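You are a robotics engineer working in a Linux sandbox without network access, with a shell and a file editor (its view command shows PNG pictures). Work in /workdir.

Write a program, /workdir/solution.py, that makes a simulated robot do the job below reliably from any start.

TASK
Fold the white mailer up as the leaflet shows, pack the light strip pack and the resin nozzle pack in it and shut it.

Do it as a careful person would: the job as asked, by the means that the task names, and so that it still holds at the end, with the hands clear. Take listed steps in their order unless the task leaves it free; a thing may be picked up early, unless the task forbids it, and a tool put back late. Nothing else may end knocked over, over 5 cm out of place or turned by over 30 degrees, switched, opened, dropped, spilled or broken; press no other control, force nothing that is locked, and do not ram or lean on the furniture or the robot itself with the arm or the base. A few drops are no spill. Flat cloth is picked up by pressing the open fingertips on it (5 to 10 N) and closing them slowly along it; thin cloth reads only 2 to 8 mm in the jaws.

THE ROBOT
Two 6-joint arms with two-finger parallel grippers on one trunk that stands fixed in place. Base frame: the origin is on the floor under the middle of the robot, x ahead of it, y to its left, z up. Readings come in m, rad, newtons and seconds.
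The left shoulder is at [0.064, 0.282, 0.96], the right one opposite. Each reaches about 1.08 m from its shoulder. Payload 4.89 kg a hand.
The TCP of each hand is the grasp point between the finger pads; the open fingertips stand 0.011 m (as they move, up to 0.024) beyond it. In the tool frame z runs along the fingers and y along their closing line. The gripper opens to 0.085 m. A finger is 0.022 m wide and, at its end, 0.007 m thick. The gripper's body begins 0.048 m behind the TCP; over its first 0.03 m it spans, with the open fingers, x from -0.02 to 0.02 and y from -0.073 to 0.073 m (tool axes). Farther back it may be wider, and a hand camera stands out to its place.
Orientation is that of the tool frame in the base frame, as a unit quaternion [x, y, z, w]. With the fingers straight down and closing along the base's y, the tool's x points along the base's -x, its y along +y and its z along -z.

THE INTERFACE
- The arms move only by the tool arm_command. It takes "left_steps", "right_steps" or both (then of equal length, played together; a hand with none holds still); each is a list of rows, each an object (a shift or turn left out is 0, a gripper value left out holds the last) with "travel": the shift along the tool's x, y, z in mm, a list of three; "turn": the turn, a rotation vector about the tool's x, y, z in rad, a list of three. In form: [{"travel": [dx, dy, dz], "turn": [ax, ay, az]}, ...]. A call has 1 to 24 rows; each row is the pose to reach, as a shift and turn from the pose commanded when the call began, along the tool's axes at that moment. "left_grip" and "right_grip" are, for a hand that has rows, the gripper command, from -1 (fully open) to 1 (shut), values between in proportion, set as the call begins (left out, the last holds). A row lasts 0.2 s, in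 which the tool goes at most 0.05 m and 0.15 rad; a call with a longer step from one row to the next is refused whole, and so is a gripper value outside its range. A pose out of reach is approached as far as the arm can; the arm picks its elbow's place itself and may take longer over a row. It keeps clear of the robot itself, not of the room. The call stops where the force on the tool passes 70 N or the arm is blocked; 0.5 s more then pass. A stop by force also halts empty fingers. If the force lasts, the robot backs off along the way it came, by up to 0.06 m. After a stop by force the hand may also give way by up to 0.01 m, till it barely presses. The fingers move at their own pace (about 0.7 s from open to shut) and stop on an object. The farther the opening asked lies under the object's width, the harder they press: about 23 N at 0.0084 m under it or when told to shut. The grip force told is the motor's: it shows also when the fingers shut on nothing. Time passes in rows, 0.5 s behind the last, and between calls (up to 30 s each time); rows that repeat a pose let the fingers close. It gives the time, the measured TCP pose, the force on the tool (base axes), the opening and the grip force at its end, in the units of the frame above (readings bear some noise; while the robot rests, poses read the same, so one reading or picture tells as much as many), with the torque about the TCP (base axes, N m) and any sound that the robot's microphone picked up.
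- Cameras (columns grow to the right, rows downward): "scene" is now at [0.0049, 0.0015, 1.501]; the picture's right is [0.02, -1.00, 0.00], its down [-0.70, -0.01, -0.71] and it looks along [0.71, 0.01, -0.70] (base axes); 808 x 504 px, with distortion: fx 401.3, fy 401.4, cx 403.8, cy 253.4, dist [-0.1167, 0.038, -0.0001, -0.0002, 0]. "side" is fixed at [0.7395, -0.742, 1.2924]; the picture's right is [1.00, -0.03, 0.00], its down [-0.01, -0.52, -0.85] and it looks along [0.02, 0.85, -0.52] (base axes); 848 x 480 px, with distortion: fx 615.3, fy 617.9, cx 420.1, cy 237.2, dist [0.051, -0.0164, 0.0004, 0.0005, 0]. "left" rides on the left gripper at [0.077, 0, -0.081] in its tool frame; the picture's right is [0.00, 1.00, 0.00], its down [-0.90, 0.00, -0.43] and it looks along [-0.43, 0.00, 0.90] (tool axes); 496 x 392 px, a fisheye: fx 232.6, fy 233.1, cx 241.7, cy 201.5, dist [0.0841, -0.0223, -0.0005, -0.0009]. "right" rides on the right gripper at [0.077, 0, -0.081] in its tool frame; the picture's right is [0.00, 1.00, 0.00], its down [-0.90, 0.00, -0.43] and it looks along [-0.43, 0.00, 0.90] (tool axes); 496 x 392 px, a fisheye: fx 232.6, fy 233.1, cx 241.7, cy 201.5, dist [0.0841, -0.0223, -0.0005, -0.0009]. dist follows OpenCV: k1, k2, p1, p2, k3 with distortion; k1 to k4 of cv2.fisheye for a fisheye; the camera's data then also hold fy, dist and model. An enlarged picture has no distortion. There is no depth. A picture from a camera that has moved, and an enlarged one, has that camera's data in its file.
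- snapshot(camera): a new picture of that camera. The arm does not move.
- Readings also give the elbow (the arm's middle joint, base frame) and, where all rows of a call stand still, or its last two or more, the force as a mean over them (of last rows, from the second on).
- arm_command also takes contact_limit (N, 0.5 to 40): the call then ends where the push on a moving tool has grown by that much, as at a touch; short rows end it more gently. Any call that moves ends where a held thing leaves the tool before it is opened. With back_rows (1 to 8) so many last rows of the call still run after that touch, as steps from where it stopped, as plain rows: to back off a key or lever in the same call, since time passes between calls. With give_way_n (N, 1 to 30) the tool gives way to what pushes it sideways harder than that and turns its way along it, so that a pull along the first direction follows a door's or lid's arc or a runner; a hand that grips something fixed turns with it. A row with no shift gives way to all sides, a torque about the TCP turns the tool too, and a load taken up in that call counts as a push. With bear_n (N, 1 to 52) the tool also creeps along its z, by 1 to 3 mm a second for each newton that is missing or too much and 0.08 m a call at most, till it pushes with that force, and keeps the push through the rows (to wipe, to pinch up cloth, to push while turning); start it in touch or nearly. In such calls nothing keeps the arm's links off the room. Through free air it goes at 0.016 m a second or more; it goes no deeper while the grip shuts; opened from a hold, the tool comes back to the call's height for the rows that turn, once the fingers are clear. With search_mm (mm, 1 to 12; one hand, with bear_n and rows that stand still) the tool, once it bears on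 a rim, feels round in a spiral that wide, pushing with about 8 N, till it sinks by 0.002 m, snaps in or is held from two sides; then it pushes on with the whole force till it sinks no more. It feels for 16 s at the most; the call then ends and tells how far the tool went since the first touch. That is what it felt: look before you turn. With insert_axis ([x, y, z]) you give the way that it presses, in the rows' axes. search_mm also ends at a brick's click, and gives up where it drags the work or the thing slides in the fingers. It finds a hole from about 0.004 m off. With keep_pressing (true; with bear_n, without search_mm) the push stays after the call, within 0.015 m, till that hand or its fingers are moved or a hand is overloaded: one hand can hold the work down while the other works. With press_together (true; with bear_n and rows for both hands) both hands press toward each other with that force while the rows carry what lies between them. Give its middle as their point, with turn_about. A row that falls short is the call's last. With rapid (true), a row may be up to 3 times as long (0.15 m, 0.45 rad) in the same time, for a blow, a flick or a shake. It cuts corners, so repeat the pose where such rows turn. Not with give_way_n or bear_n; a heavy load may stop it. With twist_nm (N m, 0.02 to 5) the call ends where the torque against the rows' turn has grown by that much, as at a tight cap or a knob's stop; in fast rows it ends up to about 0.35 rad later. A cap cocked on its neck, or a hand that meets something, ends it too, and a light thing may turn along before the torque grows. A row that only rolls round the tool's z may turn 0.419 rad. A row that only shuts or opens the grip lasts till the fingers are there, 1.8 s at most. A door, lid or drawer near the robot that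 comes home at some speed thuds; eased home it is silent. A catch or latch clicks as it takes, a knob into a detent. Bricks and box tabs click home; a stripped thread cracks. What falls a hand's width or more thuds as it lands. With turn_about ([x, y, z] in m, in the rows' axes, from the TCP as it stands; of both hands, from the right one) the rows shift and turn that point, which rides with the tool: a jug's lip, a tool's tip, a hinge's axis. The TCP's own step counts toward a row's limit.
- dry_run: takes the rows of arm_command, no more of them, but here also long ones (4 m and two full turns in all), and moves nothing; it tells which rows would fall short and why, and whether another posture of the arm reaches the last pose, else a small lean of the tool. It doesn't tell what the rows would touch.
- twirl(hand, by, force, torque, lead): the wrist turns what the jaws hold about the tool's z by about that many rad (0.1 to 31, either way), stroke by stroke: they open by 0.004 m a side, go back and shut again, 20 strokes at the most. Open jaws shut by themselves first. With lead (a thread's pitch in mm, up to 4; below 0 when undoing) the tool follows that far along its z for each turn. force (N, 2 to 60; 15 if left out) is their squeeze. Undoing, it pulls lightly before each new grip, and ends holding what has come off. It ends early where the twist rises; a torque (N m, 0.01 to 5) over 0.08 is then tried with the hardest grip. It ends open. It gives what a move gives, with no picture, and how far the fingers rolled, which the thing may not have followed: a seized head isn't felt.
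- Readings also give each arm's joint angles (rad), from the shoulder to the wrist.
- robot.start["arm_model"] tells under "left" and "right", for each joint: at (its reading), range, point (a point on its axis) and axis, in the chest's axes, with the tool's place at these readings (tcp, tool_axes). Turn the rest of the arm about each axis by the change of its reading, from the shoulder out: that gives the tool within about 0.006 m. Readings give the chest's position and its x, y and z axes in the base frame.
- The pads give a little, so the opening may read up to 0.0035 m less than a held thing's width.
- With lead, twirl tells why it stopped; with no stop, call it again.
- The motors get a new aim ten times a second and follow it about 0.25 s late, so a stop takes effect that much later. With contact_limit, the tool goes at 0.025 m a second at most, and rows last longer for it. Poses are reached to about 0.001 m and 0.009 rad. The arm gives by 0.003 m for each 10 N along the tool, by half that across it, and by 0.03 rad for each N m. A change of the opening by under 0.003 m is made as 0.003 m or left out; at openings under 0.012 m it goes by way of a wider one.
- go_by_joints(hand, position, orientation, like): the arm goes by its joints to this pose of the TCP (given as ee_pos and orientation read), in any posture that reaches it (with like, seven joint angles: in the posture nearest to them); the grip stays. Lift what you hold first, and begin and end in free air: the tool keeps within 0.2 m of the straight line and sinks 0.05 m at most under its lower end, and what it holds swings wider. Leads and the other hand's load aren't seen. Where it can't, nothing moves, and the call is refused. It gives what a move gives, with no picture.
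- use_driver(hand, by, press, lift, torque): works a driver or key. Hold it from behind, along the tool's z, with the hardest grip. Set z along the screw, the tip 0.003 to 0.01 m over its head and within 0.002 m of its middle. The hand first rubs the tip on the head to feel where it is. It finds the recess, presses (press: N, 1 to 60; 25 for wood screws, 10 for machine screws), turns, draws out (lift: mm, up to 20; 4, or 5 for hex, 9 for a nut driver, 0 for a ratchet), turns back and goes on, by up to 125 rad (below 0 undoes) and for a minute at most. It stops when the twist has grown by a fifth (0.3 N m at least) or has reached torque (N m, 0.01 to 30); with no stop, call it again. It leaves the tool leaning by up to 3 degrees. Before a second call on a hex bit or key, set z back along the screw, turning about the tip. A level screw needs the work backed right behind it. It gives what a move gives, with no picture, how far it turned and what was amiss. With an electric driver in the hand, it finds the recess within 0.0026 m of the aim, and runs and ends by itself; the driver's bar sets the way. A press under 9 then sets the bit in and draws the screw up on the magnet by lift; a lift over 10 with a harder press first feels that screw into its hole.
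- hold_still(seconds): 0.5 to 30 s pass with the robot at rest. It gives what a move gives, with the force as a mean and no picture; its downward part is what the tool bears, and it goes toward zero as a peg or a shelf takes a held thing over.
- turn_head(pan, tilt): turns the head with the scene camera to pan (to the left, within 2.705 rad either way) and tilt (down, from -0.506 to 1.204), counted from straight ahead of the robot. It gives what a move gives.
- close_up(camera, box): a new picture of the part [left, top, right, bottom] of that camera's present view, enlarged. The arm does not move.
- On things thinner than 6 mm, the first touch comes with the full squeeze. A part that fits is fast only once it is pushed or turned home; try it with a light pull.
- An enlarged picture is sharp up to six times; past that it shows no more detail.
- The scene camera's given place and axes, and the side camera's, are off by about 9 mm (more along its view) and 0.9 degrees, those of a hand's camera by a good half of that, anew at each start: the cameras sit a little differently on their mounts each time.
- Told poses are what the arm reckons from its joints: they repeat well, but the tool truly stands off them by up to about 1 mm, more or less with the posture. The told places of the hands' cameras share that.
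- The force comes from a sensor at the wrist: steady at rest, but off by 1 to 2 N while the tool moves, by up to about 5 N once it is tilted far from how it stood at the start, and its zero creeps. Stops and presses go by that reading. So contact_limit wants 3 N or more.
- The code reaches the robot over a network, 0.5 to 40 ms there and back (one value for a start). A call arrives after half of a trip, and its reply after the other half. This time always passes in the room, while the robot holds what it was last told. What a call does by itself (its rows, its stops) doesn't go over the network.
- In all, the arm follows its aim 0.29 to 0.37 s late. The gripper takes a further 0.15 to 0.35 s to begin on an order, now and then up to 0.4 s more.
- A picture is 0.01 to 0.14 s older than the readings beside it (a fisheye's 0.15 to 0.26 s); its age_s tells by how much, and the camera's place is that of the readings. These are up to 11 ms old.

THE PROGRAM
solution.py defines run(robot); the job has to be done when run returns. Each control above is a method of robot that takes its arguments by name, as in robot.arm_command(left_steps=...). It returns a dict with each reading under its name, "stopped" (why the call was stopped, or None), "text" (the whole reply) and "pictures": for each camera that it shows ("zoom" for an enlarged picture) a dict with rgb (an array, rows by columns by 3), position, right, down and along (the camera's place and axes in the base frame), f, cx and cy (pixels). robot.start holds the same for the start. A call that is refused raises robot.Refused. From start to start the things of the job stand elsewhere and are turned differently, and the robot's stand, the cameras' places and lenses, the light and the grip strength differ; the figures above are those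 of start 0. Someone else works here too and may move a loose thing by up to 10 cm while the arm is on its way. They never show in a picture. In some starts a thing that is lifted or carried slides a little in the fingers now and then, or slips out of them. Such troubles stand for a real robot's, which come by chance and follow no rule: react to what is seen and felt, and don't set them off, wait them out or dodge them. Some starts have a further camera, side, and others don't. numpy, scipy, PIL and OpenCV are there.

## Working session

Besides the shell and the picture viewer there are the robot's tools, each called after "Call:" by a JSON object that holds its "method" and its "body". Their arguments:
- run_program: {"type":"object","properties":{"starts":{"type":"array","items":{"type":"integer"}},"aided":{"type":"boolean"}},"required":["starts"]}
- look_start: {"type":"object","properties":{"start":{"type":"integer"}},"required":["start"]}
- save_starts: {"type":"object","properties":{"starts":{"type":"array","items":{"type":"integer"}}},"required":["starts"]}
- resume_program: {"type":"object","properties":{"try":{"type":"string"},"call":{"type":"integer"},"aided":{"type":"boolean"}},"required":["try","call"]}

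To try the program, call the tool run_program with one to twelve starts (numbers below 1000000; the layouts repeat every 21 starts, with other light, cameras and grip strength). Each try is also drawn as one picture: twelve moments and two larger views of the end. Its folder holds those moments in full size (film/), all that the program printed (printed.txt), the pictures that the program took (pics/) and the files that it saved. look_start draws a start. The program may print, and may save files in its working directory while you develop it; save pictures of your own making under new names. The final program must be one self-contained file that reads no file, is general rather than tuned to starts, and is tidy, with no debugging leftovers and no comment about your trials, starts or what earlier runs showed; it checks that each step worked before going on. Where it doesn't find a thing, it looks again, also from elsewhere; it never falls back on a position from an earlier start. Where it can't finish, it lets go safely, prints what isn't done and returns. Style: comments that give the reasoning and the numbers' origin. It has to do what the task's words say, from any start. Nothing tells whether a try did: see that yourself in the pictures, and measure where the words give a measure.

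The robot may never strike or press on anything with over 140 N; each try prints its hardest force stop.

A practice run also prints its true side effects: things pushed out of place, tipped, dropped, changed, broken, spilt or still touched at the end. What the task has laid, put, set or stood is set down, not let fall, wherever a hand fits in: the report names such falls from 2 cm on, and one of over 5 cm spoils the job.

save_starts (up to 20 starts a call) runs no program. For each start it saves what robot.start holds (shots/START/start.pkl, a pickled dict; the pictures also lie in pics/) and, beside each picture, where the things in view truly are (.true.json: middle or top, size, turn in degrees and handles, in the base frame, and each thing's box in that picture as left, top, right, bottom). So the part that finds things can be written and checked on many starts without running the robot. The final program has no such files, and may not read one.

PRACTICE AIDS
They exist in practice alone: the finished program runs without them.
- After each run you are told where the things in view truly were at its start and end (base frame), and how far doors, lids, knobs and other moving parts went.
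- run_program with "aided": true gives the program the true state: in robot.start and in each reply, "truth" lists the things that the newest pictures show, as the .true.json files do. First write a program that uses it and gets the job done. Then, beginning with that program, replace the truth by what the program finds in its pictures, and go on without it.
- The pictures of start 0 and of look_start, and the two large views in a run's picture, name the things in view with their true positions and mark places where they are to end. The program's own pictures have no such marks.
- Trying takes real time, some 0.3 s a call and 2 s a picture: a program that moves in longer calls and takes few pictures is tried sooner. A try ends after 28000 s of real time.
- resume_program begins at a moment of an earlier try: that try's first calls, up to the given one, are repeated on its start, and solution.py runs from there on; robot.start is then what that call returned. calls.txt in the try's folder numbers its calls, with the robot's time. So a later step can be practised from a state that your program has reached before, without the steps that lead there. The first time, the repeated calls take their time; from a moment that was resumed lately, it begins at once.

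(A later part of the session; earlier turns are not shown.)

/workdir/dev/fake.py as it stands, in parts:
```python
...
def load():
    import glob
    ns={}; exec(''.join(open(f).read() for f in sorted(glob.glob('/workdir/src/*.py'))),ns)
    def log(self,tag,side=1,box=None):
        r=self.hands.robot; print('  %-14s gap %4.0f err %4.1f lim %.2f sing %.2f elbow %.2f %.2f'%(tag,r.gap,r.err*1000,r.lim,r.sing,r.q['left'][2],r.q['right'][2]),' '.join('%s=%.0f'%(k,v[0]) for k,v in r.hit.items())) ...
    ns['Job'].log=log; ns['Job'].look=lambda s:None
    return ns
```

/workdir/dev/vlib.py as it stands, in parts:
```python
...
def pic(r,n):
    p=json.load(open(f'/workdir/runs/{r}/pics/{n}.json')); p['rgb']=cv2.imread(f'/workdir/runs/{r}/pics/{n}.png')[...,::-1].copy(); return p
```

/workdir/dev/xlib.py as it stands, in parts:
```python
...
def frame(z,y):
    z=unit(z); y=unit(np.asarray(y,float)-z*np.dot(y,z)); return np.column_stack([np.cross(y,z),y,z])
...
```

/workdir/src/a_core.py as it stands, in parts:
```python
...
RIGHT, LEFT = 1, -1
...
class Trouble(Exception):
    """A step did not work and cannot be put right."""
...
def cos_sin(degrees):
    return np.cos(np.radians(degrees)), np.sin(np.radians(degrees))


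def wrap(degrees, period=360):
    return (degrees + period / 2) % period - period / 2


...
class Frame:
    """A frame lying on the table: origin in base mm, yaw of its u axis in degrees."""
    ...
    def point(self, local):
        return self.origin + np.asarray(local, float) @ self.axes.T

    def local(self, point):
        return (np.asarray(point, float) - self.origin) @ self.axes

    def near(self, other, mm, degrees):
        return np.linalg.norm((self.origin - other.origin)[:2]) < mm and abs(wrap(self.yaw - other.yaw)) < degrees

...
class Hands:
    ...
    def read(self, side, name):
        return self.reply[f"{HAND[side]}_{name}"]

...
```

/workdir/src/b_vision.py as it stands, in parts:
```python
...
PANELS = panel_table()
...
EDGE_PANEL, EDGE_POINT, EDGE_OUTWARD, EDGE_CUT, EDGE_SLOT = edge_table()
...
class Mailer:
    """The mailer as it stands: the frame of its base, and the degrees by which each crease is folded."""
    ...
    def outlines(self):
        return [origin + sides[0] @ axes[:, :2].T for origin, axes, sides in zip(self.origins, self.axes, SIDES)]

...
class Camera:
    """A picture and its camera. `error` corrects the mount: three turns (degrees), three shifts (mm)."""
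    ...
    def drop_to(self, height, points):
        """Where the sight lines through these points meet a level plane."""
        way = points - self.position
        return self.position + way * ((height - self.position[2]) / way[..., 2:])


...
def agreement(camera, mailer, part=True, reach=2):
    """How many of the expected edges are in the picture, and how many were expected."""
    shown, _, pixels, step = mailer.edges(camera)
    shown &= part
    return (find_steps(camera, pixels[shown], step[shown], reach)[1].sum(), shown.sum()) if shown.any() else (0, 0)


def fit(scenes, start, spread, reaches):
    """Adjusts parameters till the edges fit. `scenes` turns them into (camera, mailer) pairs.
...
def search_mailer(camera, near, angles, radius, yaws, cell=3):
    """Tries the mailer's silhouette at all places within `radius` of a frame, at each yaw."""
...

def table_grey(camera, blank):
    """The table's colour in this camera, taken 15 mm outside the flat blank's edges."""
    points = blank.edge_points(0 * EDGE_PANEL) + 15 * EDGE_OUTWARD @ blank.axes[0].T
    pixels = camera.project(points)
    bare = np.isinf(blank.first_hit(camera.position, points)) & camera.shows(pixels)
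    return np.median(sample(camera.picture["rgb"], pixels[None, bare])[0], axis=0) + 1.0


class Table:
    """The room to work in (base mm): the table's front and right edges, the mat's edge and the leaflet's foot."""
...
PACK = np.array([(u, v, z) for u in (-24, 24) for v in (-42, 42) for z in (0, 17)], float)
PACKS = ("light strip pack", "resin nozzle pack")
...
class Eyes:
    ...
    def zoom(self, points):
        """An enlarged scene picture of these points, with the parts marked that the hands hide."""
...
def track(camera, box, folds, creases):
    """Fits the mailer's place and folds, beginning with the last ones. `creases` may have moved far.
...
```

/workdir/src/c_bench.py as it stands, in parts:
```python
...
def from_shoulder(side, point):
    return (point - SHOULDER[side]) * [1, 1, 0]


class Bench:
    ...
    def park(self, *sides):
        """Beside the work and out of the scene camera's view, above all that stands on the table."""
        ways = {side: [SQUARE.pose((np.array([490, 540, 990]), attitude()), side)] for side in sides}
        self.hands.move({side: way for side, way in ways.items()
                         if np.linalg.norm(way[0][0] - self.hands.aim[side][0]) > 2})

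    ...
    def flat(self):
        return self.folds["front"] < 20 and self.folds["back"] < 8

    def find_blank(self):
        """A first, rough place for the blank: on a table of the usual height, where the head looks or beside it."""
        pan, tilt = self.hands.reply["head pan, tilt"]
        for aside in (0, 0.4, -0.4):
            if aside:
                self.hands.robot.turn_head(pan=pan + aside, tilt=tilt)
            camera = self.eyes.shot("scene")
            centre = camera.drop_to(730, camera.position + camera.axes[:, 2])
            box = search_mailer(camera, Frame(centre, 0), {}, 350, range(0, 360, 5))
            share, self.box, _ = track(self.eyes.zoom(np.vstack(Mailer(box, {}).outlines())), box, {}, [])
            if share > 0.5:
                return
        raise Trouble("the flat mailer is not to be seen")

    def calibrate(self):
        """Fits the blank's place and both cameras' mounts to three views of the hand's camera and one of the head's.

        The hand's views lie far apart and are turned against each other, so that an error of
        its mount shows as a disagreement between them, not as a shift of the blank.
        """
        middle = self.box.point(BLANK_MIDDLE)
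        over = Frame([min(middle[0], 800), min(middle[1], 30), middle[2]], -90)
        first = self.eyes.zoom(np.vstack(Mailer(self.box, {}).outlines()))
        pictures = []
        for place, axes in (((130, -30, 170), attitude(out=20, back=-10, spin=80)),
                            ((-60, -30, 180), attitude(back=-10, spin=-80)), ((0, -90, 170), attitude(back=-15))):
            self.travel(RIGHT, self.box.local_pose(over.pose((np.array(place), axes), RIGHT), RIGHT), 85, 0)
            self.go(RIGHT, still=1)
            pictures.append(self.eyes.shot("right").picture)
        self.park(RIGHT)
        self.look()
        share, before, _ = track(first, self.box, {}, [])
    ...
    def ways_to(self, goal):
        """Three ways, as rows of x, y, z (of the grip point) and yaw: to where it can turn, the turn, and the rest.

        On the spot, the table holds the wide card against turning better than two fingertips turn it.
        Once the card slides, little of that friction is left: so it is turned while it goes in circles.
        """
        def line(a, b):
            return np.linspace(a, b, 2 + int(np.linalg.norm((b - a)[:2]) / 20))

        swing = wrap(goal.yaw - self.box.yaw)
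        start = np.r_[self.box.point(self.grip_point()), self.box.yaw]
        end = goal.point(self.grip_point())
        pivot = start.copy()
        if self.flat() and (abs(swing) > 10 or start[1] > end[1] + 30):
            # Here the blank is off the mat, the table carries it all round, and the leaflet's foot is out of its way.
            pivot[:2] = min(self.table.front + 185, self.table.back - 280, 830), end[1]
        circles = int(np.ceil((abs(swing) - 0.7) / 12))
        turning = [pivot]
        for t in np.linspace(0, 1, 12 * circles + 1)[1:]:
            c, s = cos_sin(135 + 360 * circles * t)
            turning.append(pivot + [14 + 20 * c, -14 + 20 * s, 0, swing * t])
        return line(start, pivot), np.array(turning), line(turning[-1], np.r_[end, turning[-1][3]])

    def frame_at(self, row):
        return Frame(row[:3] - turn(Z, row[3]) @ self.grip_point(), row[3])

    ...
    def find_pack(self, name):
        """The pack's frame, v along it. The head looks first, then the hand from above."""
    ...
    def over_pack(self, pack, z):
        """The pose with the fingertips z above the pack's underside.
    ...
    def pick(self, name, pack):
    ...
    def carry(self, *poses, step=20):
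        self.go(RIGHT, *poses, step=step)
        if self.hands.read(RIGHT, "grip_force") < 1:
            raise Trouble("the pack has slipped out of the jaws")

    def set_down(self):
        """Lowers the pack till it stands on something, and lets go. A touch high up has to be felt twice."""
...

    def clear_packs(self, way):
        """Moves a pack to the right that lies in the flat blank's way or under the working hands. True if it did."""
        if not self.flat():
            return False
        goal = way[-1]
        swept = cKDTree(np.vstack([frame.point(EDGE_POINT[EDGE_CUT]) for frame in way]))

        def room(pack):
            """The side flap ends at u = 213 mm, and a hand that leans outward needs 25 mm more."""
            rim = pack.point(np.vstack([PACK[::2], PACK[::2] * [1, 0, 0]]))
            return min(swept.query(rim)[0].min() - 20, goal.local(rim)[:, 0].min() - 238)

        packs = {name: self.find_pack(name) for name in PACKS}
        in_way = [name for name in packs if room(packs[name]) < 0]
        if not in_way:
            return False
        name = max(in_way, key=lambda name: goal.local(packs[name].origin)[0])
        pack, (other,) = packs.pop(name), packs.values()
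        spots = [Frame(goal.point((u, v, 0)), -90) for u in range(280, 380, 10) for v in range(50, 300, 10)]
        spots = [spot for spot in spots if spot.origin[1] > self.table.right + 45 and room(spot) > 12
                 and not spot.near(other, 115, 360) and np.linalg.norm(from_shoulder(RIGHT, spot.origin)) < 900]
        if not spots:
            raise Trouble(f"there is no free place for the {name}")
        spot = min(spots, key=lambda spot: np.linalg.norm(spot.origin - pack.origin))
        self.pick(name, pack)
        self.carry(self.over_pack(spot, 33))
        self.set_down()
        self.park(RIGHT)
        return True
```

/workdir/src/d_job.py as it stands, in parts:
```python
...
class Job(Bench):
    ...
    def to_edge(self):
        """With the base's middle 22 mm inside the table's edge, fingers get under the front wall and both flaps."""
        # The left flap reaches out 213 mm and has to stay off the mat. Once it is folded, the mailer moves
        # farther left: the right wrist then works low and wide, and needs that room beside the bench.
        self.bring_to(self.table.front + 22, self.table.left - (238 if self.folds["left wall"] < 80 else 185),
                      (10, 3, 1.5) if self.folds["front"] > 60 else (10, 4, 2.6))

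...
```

View /tmp/a.png

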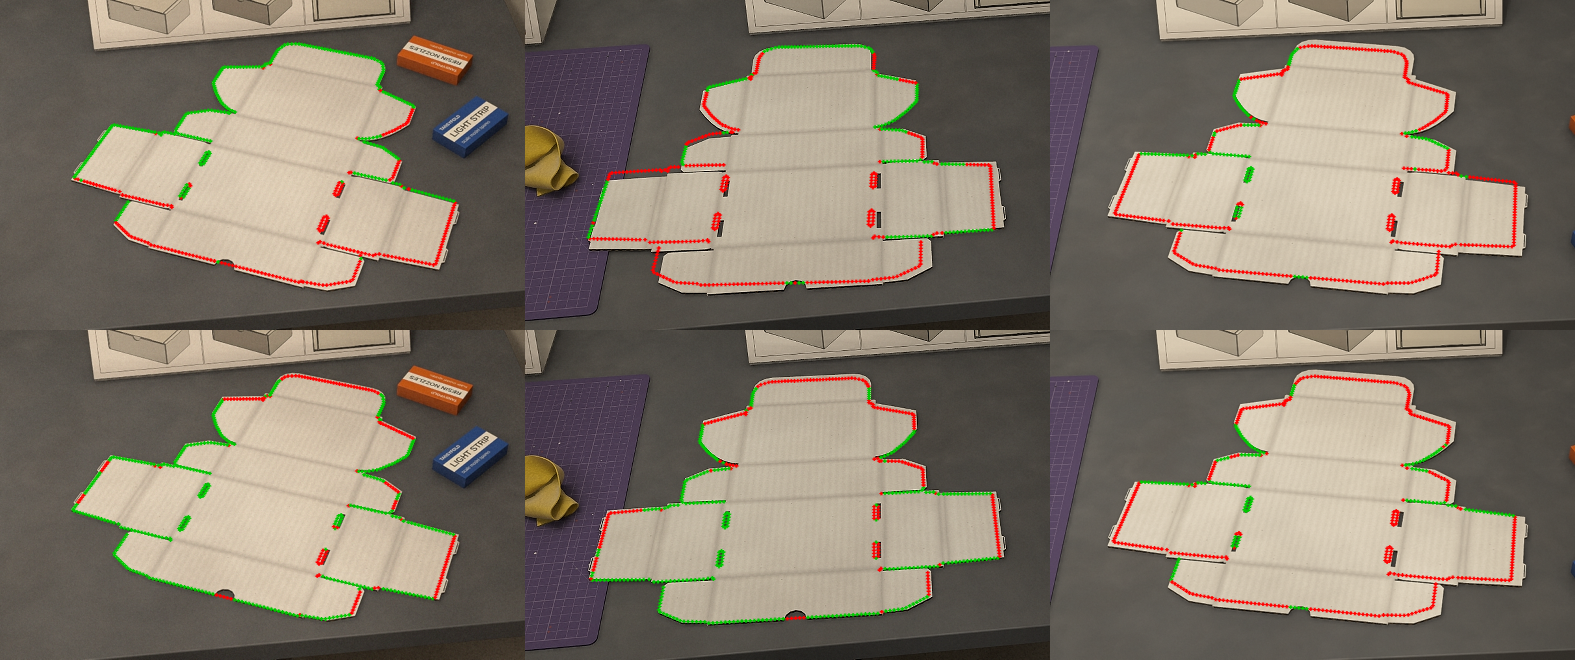

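```bash
cd /workdir && python3 - <<'EOF'
p='src/c_bench.py'; s=open(p).read()
old=s[s.index('            share, self.box, _ = track(self.eyes.zoom(np.vstack(Mailer(box, {}).outlines())), box, {}, [])'):s.index('        raise Trouble("the flat mailer is not to be seen")')]
s=s.replace(old,'''            share, box, error = first_fit(self.eyes.zoom(np.vstack(Mailer(box, {}).outlines())).picture, box)
            if share > 0.78:
                self.box, self.eyes.errors["scene"] = box, error
                return
''')
s=s.replace('''(abs(swing) > 10 or start[1] > end[1] + 30)''','''(abs(swing) > 10 or abs(start[1] - end[1]) > 30)''')
a=s.index('    def clear_packs(self, way):')
s=s[:a]+'''    def clear_packs(self, way):
        """Moves a pack to the right that lies in the flat blank's way or under the working hands. True if it did."""
        if not self.flat():
            return False
        goal = way[-1]
        edges = [frame.point(EDGE_POINT[EDGE_CUT]) for frame in way]
        now, swept = cKDTree(edges[0]), cKDTree(np.vstack(edges))

        def room(pack):
            """The side flap ends at u = 213 mm, and a hand that leans outward needs 25 mm more."""
            rim = pack.point(np.vstack([PACK[::2], PACK[::2] * [1, 0, 0]]))
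            # A pack that the blank only leaves behind may lie as close as it likes.
            needed = min(20, now.query(rim)[0].min() - 2)
            return min(swept.query(rim)[0].min() - needed, goal.local(rim)[:, 0].min() - 238)

        packs = {name: self.find_pack(name) for name in PACKS}
        in_way = sorted((name for name in packs if room(packs[name]) < 0),
                        key=lambda name: -goal.local(packs[name].origin)[0])
        if not in_way:
            return False
        spots = [Frame(goal.point((u, v, 0)), -90) for u in range(280, 410, 10) for v in range(40, 330, 10)]
        spots = [spot for spot in spots if spot.origin[1] > self.table.right + 40 and room(spot) > 0
                 and swept.query(spot.point(PACK[::2]))[0].min() > 30
                 and np.linalg.norm(from_shoulder(RIGHT, spot.origin)) < 900]
        for name in in_way:
            (other,) = (pack for key, pack in packs.items() if key != name)
            free = [spot for spot in spots if not spot.near(other, 110, 360)]
            if free:
                spot = min(free, key=lambda spot: np.linalg.norm(spot.origin - packs[name].origin) - min(room(spot), 15) * 3)
                self.pick(name, packs[name])
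                self.carry(self.over_pack(spot, 33))
                self.set_down()
                self.park(RIGHT)
                return True
        raise Trouble(f"there is no free place for the {in_way[0]}")
'''
open(p,'w').write(s)
p='src/b_vision.py'; s=open(p).read()
s=s.replace('''def table_grey(camera, blank):''','''def first_fit(picture, near):
    """Fits the flat blank's place together with the head camera's mount, which alone scales it by up to 3 %.

    Returns the share of the edges that fit, the place and the mount's error.
    """
    def scene(x):
        return Camera(picture, x[3:]), Mailer(Frame([*x[:2], near.origin[2]], x[2]), {})

    x = fit(lambda x: [scene(x)], [*near.origin[:2], near.yaw, *np.zeros(6)], [25, 25, 4] + [0.9] * 3 + [12] * 3,
            (24, 20, 14, 8, 5, 3, 2))
    found, expected = agreement(*scene(x))
    return found / max(expected, 60), Frame([*x[:2], near.origin[2]], x[2]), x[3:]


def table_grey(camera, blank):''')
open(p,'w').write(s)
EOF
cat > /tmp/v3.py <<'EOF'
exec(open('/workdir/dev/vlib.py').read())
for r in sorted(glob.glob('runs/05[68]_*'))+['runs/047_start9','runs/048_start12','runs/048_start17']:
    r=r[5:]
    P=sorted(glob.glob(f'runs/{r}/pics/*.png'))
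    sc=[p for p in P if 'scene' in p][1]; zs=[p for p in P if 'zoom' in p][:3]
    cam=Camera(pic(r,sc.split('/')[-1][:-4]),np.zeros(6))
    centre = cam.drop_to(730, cam.position + cam.axes[:, 2])
    box = search_mailer(cam, Frame(centre, 0), {}, 350, range(0, 360, 5))
    z=pic(r,zs[0].split('/')[-1][:-4])
    sh,b,e=first_fit(z,box)
    T=json.load(open(f'shots/{r.split("start")[1]}/pics/000_scene.true.json')); T=[v for v in T.values() if isinstance(v,list)][0]
    m=[t for t in T if t['name']=='white mailer'][0]
    sh2=first_fit(z,Frame(box.point((0,92,0)),box.yaw+180))[0]
    print(r,round(sh,2),round(sh2,2),(b.origin-np.array(m['centre'])*1000).round(),round(wrap(b.yaw-m['yaw']),1),e.round(1))
EOF
python3 /tmp/v3.py
```

```text
056_start10 0.99 0.16 [ 1.  1. -1.] -0.6 [-0.5  0.1  0.1 -1.8  1.9  7.7]
056_start13 0.99 0.15 [-6. -5. -1.] -0.5 [ 0.3  0.2 -0.5 -1.1 -2.5 -4.2]
056_start16 0.99 0.17 [ 1.  9. -1.] 0.7 [ 0.7  0.3 -0.4 -1.2  7.7  6.7]
056_start3 0.98 0.17 [ 14. -10.  -1.] -0.9 [-0.1  0.4 -0.6 -2.2 -0.7  0.5]
058_start0 0.99 0.13 [-10.   3.  -1.] 0.4 [-0.3  0.3 -0.3 -1.3  2.8  8.4]
058_start1 0.99 0.15 [ 7.  3. -1.] 0.5 [ 0.2 -0.1  0.   0.8 -2.6 -3.8]
058_start10 0.99 0.16 [ 1.  1. -1.] -0.6 [-0.5  0.   0.1 -1.8  1.9  7.7]
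058_start11 0.99 0.16 [-3. 22. -1.] 0.6 [ 0.5 -0.2  0.3  0.5  0.8 -2. ]
058_start2 0.99 0.15 [ 6. 14. -1.] 0.9 [ 0.5  0.3 -0.4 -0.8  5.2  4.5]
058_start4 0.99 0.15 [ 7. -0. -1.] -0.6 [-0.3  0.3 -0.4 -1.4  2.4  6.6]
058_start5 0.99 0.16 [ -4. -11.  -1.] -0.9 [-1.1  0.  -0.1 -0.8  3.3 16.1]
058_start6 0.99 0.16 [ 1. -7. -1.] -0.3 [-0.2  0.2 -0.4 -1.3  3.1  7.4]
058_start7 0.99 0.15 [-2.  1. -1.] 0.1 [-0.1 -0.   0.2  0.1  0.4  1.3]
058_start8 0.99 0.17 [ -0. -15.  -2.] -0.5 [-0.1  0.4 -0.5 -1.7 -3.4 -2.3]
047_start9 0.88 0.15 [-11.  -7.  -3.] -0.3 [-0.9  0.7 -0.9 -2.6 -8.5 -2.2]
048_start12 0.98 0.15 [-9.  1. -1.] 0.6 [ 0.4  0.  -0.1  0.   9.   9.7]
048_start17 0.99 0.18 [-2. -2. -2.] 0.4 [ 1.1 -0.2  0.1  1.   6.4  1.2]
```

```bash
cd /workdir && python3 - <<'EOF'
p='src/c_bench.py'; s=open(p).read()
s=s.replace('''            share, box, error = first_fit(self.eyes.zoom(np.vstack(Mailer(box, {}).outlines())).picture, box)
''','''            picture = self.eyes.zoom(np.vstack(Mailer(box, {}).outlines())).picture
            share, box, error = first_fit(picture, box, self.eyes.errors["scene"])
''')
open(p,'w').write(s)
p='src/b_vision.py'; s=open(p).read()
s=s.replace('def first_fit(picture, near):','def first_fit(picture, near, error):').replace('near.yaw, *np.zeros(6)], [25','near.yaw, *error], [25')
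open(p,'w').write(s)
EOF
cat > dev/simclear.py <<'EOF'
"""offline: bring_to + clear_packs with ideal moves on the saved layouts"""
exec(open('/workdir/dev/vlib.py').read())
rng=np.random.default_rng(1)
def layout(n):
    T={}
    for f in glob.glob(f'/workdir/shots/{n}/pics/*.true.json'):
        for v in json.load(open(f)).values():
            if isinstance(v,list):
                for t in v: T[t['name']]=t
    st=pickle.load(open(f'/workdir/shots/{n}/start.pkl','rb')); cam=Camera(st['pictures']['scene'],np.zeros(6))
    box=search_mailer(cam,Frame(cam.drop_to(730,cam.position+cam.axes[:,2]),0),{},350,range(0,360,5))
    tb=Table(cam,box); m=T['white mailer']; d=np.array(m['centre'])*1000-box.origin
    tb.front=min((590,640,690),key=lambda f:abs(f-tb.front-d[0])); tb.left=min((137,187,237,287),key=lambda f:abs(f-tb.left-d[1])); tb.right=tb.left-680; tb.back=tb.back+d[0]
    return dict(box=(m['centre'][0]*1000,m['centre'][1]*1000,m['yaw']),packs={k:(T[k]['centre'][0]*1000,T[k]['centre'][1]*1000,T[k]['yaw']+90) for k in PACKS},table=vars(tb))
try: L=pickle.load(open('/workdir/dev/layouts.pkl','rb'))
except Exception: L={n:layout(n) for n in range(20)}; pickle.dump(L,open('/workdir/dev/layouts.pkl','wb'))
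class Sim(Job):
    def __init__(s,l,shift):
        s.folds=dict.fromkeys(list(PANELS)[1:],0.0); s.table=Table.__new__(Table); vars(s.table).update(l['table'])
        s.box=Frame([*l['box'][:2],730],l['box'][2]); s.P={k:Frame([*v[:2],730],v[2]) for k,v in l['packs'].items()}; s.ev=[]
        if shift:
            k=PACKS[rng.integers(2)]
            for _ in range(100):
                f=Frame(s.P[k].origin+[*(rng.uniform(30,100)*np.array(cos_sin(rng.uniform(0,360)))),0],s.P[k].yaw)
                o=s.P[PACKS[1-PACKS.index(k)]]
                if cKDTree(s.box.point(EDGE_POINT)).query(f.point(PACK))[0].min()>10 and not f.near(o,90,360) and f.origin[0]>s.table.front+40 and f.origin[1]>s.table.right+40 and f.origin[0]<s.table.back-40 and np.abs(s.box.local(f.origin)-[0,46,0]).max()>200: s.P[k]=f; break
    def look(s,*a): pass
    def park(s,*a): pass
    def duster_on_blank(s): return None
    def find_pack(s,n): return s.P[n]
    def pick(s,n,p): s.held=n; s.ev.append(n[0].upper())
    def over_pack(s,p,z): return p
    def carry(s,p): s.P[s.held]=p; s.ev[-1]+='(%d,%d)'%(s.table.left-238-p.origin[1],p.origin[0]-s.table.front-22)
    def set_down(s): pass
    def drag(s,side,way):
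        way=way[np.abs(way[:,3]-way[0,3])<=84]; f=s.frame_at(way[-1]); sw=abs(way[-1,3]-way[0,3]); s.ev.append('d')
        s.box=Frame(f.origin+[*rng.normal(0,1.5+sw/8,2),0],f.yaw+rng.normal(0,0.7+sw/10))
for n,l in L.items():
    s=Sim(l,False)
    try: s.to_edge()
    except Trouble as e: s.ev.append('FAIL '+str(e))
    bad=0
    for i in range(int(sys.argv[1])):
        q=Sim(l,i%4>0)
        try: q.to_edge()
        except Trouble as e: bad+=1
    print(n,l['table']['front'],l['table']['left'],round(l['table']['back']),' '.join(s.ev),'| bad',bad)
EOF
python3 dev/simclear.py 24
```

```text
0 590 287 1024 R(279,300) L(299,140) d d | bad 0
1 640 137 1091 R(279,280) d d | bad 0
2 590 237 1052 d d | bad 0
3 640 237 1091 L(339,160) d d | bad 0
4 590 287 1054 d d | bad 0
5 590 287 1066 d | bad 0
6 590 287 1060 d | bad 0
7 590 287 1046 L(329,200) d d d d | bad 0
8 590 287 1007 L(299,270) d d d d | bad 0
9 590 287 1041 L(309,70) R(319,180) d d | bad 0
10 590 287 1050 L(299,60) d | bad 0
11 690 287 1134 L(320,69) d d d | bad 0
12 590 287 1023 L(299,100) d d | bad 0
13 590 287 1048 L(319,90) R(299,310) d d d | bad 0
14 640 237 1084 R(309,290) L(319,180) d d d | bad 0
15 590 237 1051 d | bad 0
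16 590 287 1044 d | bad 0
17 590 287 1034 R(279,250) d | bad 0
18 590 237 1026 L(319,160) d | bad 0
19 590 187 1054 d | bad 0
```

```bash
cd /workdir && for r in runs/058_start{0,1,2,7,8,11} runs/056_start{13,16}; do echo "$r: $(grep -h 'pack #' $r/full.log | grep -v == | grep ' 3[0-9]\.\]\| 1[0-9]\.\] .*\[ *-\?[12][0-9]\.' | sed 's/.*true//; s/  */ /g' | tr '\n' ';' | cut -c1-260)"; done; for s in 0 1 2 7 8 11; do echo "-- $s"; grep -h "bear:\|heard\|ears off\|open:" runs/058_start$s/full.log | sed 's/  */ /g; s/F \[[^]]*\]//; s/fe .* front/front/; s/out [0-9.]*//' | cut -c1-130; done; grep -h "lid home" runs/058*/full.log | cut -c1-120
```

```text
runs/058_start0:  [175. -11. 34.] 0 t0 ['0.9 [176.6 -11.8] 1']; [18. 2. 12.] 0 t0 ['3.5 [19.7 9. ] 0']; [175. -11. 34.] -1 t0 ['1.8 [175.1 -11.5] 3']; [-20. 2. 12.] 0 t0 ['2.4 [-18. 4.9] 1'];
runs/058_start1:  [175. -12. 34.] -0 t0 ['0.5 [174.8 -10.5] 0']; [18. 2. 12.] -0 t0 ['2.8 [17.9 9. ] 0']; [175. -12. 34.] -0 t0 ['1.2 [173.7 -10.8] 2']; [-21. 1. 12.] -0 t0 ['2.3 [-19.3 6.8] 1'];
runs/058_start2:  [175. -13. 34.] -1 t0 ['0.6 [175.7 -12.8] -1']; [19. -1. 11.] 0 t0 ['3.8 [19. 7.5] 0']; [175. -12. 30.] 0 t3 ['1.8 [173.1 -12.7] 5']; [-20. 0. 11.] 0 t0 ['2.4 [-18.8 4.5] 1'];
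runs/058_start7:  [178. -13. 35.] -1 t0 ['0.5 [177.9 -12.1] 0']; [21. -0. 13.] -0 t0 ['3.9 [20.6 9.3] 1']; [177. -12. 36.] -0 t6 ['3.2 [175.6 -11.3] 5']; [-19. 1. 13.] -1 t0 ['4.3 [-13.2 2.5] 9'];
runs/058_start8:  [176. -11. 31.] -0 t0 ['1.0 [175.5 -11.3] 1']; [19. 2. 10.] -0 t0 ['3.4 [19. 9.9] 0']; [175. -13. 31.] -0 t0 ['1.4 [172.6 -12.3] 5']; [-19. 1. 10.] -0 t0 ['3.0 [-18.7 7.8] 1'];
runs/058_start11:  [176. -12. 34.] -0 t0 ['0.5 [175.8 -11.4] -0']; [20. 1. 11.] -0 t0 ['3.8 [19.2 10.8] 0']; [176. -11. 33.] -0 t0 ['1.5 [175. -9.9] 3']; [-19. 2. 11.] -0 t0 ['2.5 [-18.1 8.1] 1'];
runs/056_start13:  [176. -12. 33.] -0 t0 ['0.6 [174.8 -11.2] -0']; [19. 2. 11.] -0 t0 ['2.9 [18.5 6.8] -1']; [175. -11. 34.] -0 t0 ['2.6 [173.8 -10.1] 3']; [-20. 2. 11.] -0 t0 ['1.5 [-20. 3.5] -0'];
runs/056_start16:  [174. -14. 35.] 0 t0 ['0.4 [174.9 -11.9] -0']; [19. -1. 12.] 0 t0 ['2.4 [19.1 4.7] 0']; [175. -14. 35.] 0 t0 ['3.3 [174.2 -10.9] 2']; [-20. -0. 12.] 0 t0 ['6.5 [-18.8 -0.8] 0'];
-- 0
 bear: #270 [86.3 18.1 13.1]  w9.6 g5.6  top 69.5 in 109.9 tab [81. 3.5] front 81.9 back 81.9
 #273 ['heard: click, click']
 ears off: #281 [84.1 17.9 11.3]  w10.1 g5.8  top 85.6 in 94.9 tab [81.7 1.6] front 88.0 back 88.8
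 #330 ['heard: click, click']
 bear: #331 [83.9 16.9 12.6]  w9.6 g7.8  top 85.7 in 94.7 tab [81.6 1.7] front 87.7 back 89.0
-- 1
 bear: #217 [84.2 17.7 13.6]  w9.7 g3.6  top 73.1 in 107.1 tab [81.7 3.1] front 82.3 back 82.3
 #219 ['heard: click, click']
 #268 ['heard: click, click']
 bear: #270 [85.5 18.4 12.3]  w9.4 g3.8  top 91.4 in 89.1 tab [81.7 0.9] front 89.2 back 88.4
-- 2
 bear: #212 [85.2 18.1 14.2]  w9.6 g8.0  top 65.1 in 114.7 tab [81.6 4. ] front 81.5 back 81.5
 #218 ['heard: click, click']
 ears off: #224 [84.6 18.3 11.9]  w9.6 g8.4  top 85.2 in 95.2 tab [81.6 1.7] front 88.0 back 87.9
 #272 ['heard: click, click']
 bear: #274 [84.2 16.7 11.3]  w9.6 g1.9  top 90.8 in 89.7 tab [81.7 1. ] front 89.2 back 88.6
-- 7
 bear: #237 [84.3 18.2 14.9]  w9.5 g3.7  top 67.9 in 112.0 tab [81.6 3.7] front 81.7 back 81.7
 #241 ['heard: click, click']
 ears off: #249 [84.6 18.5 12.6]  w9.5 g3.7  top 87.5 in 93.0 tab [81.7 1.5] front 87.9 back 88.0
 #298 ['heard: click, click']
 bear: #299 [84.1 19.1 14.6]  w9.5 g11.2  top 83.8 in 96.6 tab [81.7 1.8] front 88.6 back 88.8
-- 8
 bear: #248 [84.9 17.9 11.8]  w9.6 g4.1  top 69.6 in 110.4 tab [81.6 3.5] front 81.9 back 81.9
 #251 ['heard: click, click']
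 ears off: #259 [84.7 17.8 9.8]  w9.6 g4.9  top 87.0 in 93.4 tab [81.6 1.5] front 88.0 back 88.1
 #309 ['heard: click, click']
 bear: #310 [85.2 18.1 11.9]  w9.6 g16.3  top 80.8 in 99.6 tab [81.7 2.3] front 88.9 back 88.6
-- 11
 bear: #267 [84.1 18.2 12.9]  w9.6 g1.6  top 66.0 in 113.8 tab [81.6 3.9] front 81.5 back 81.5
 #270 ['heard: click, click']
 ears off: #278 [84.4 18.7 10.6]  w9.6 g2.1  top 87.9 in 92.5 tab [81.6 1.4] front 88.0 back 88.1
 #326 ['heard: click, click']
 bear: #328 [84.6 17.7 11.2]  w9.6 g2.0  top 90.9 in 89.6 tab [81.7 1. ] front 89.3 back 88.6
  lid home: #483 t=934 [  0 -36  61] F [ 1 -1  3] w34 box [0 1 2] -0 t0 lid=92 tuck=88
  lid home: #423 t=850 [  0 -36  62] F [ 0 -1  3] w34 box [0 0 2] -1 t0 lid=92 tuck=88 back=91
  lid home: #480 t=939 [  0 -35  60] F [ 2  2 10] w34 box [1 0 1] -0 t0 lid=91 tuck=88
  lid home: #426 t=834 [ -1 -36  60] F [0 0 4] w34 box [1 0 1] -0 t0 lid=92 tuck=88
  lid home: #467 t=923 [  0 -36  62] F [2 0 5] w34 box [2 1 3] -1 t0 lid=92 tuck=88
  lid home: #462 t=914 [  0 -36  60] F [ 0 -1  3] w34 box [0 1 0] 0 t0 lid=91 tuck=88
```

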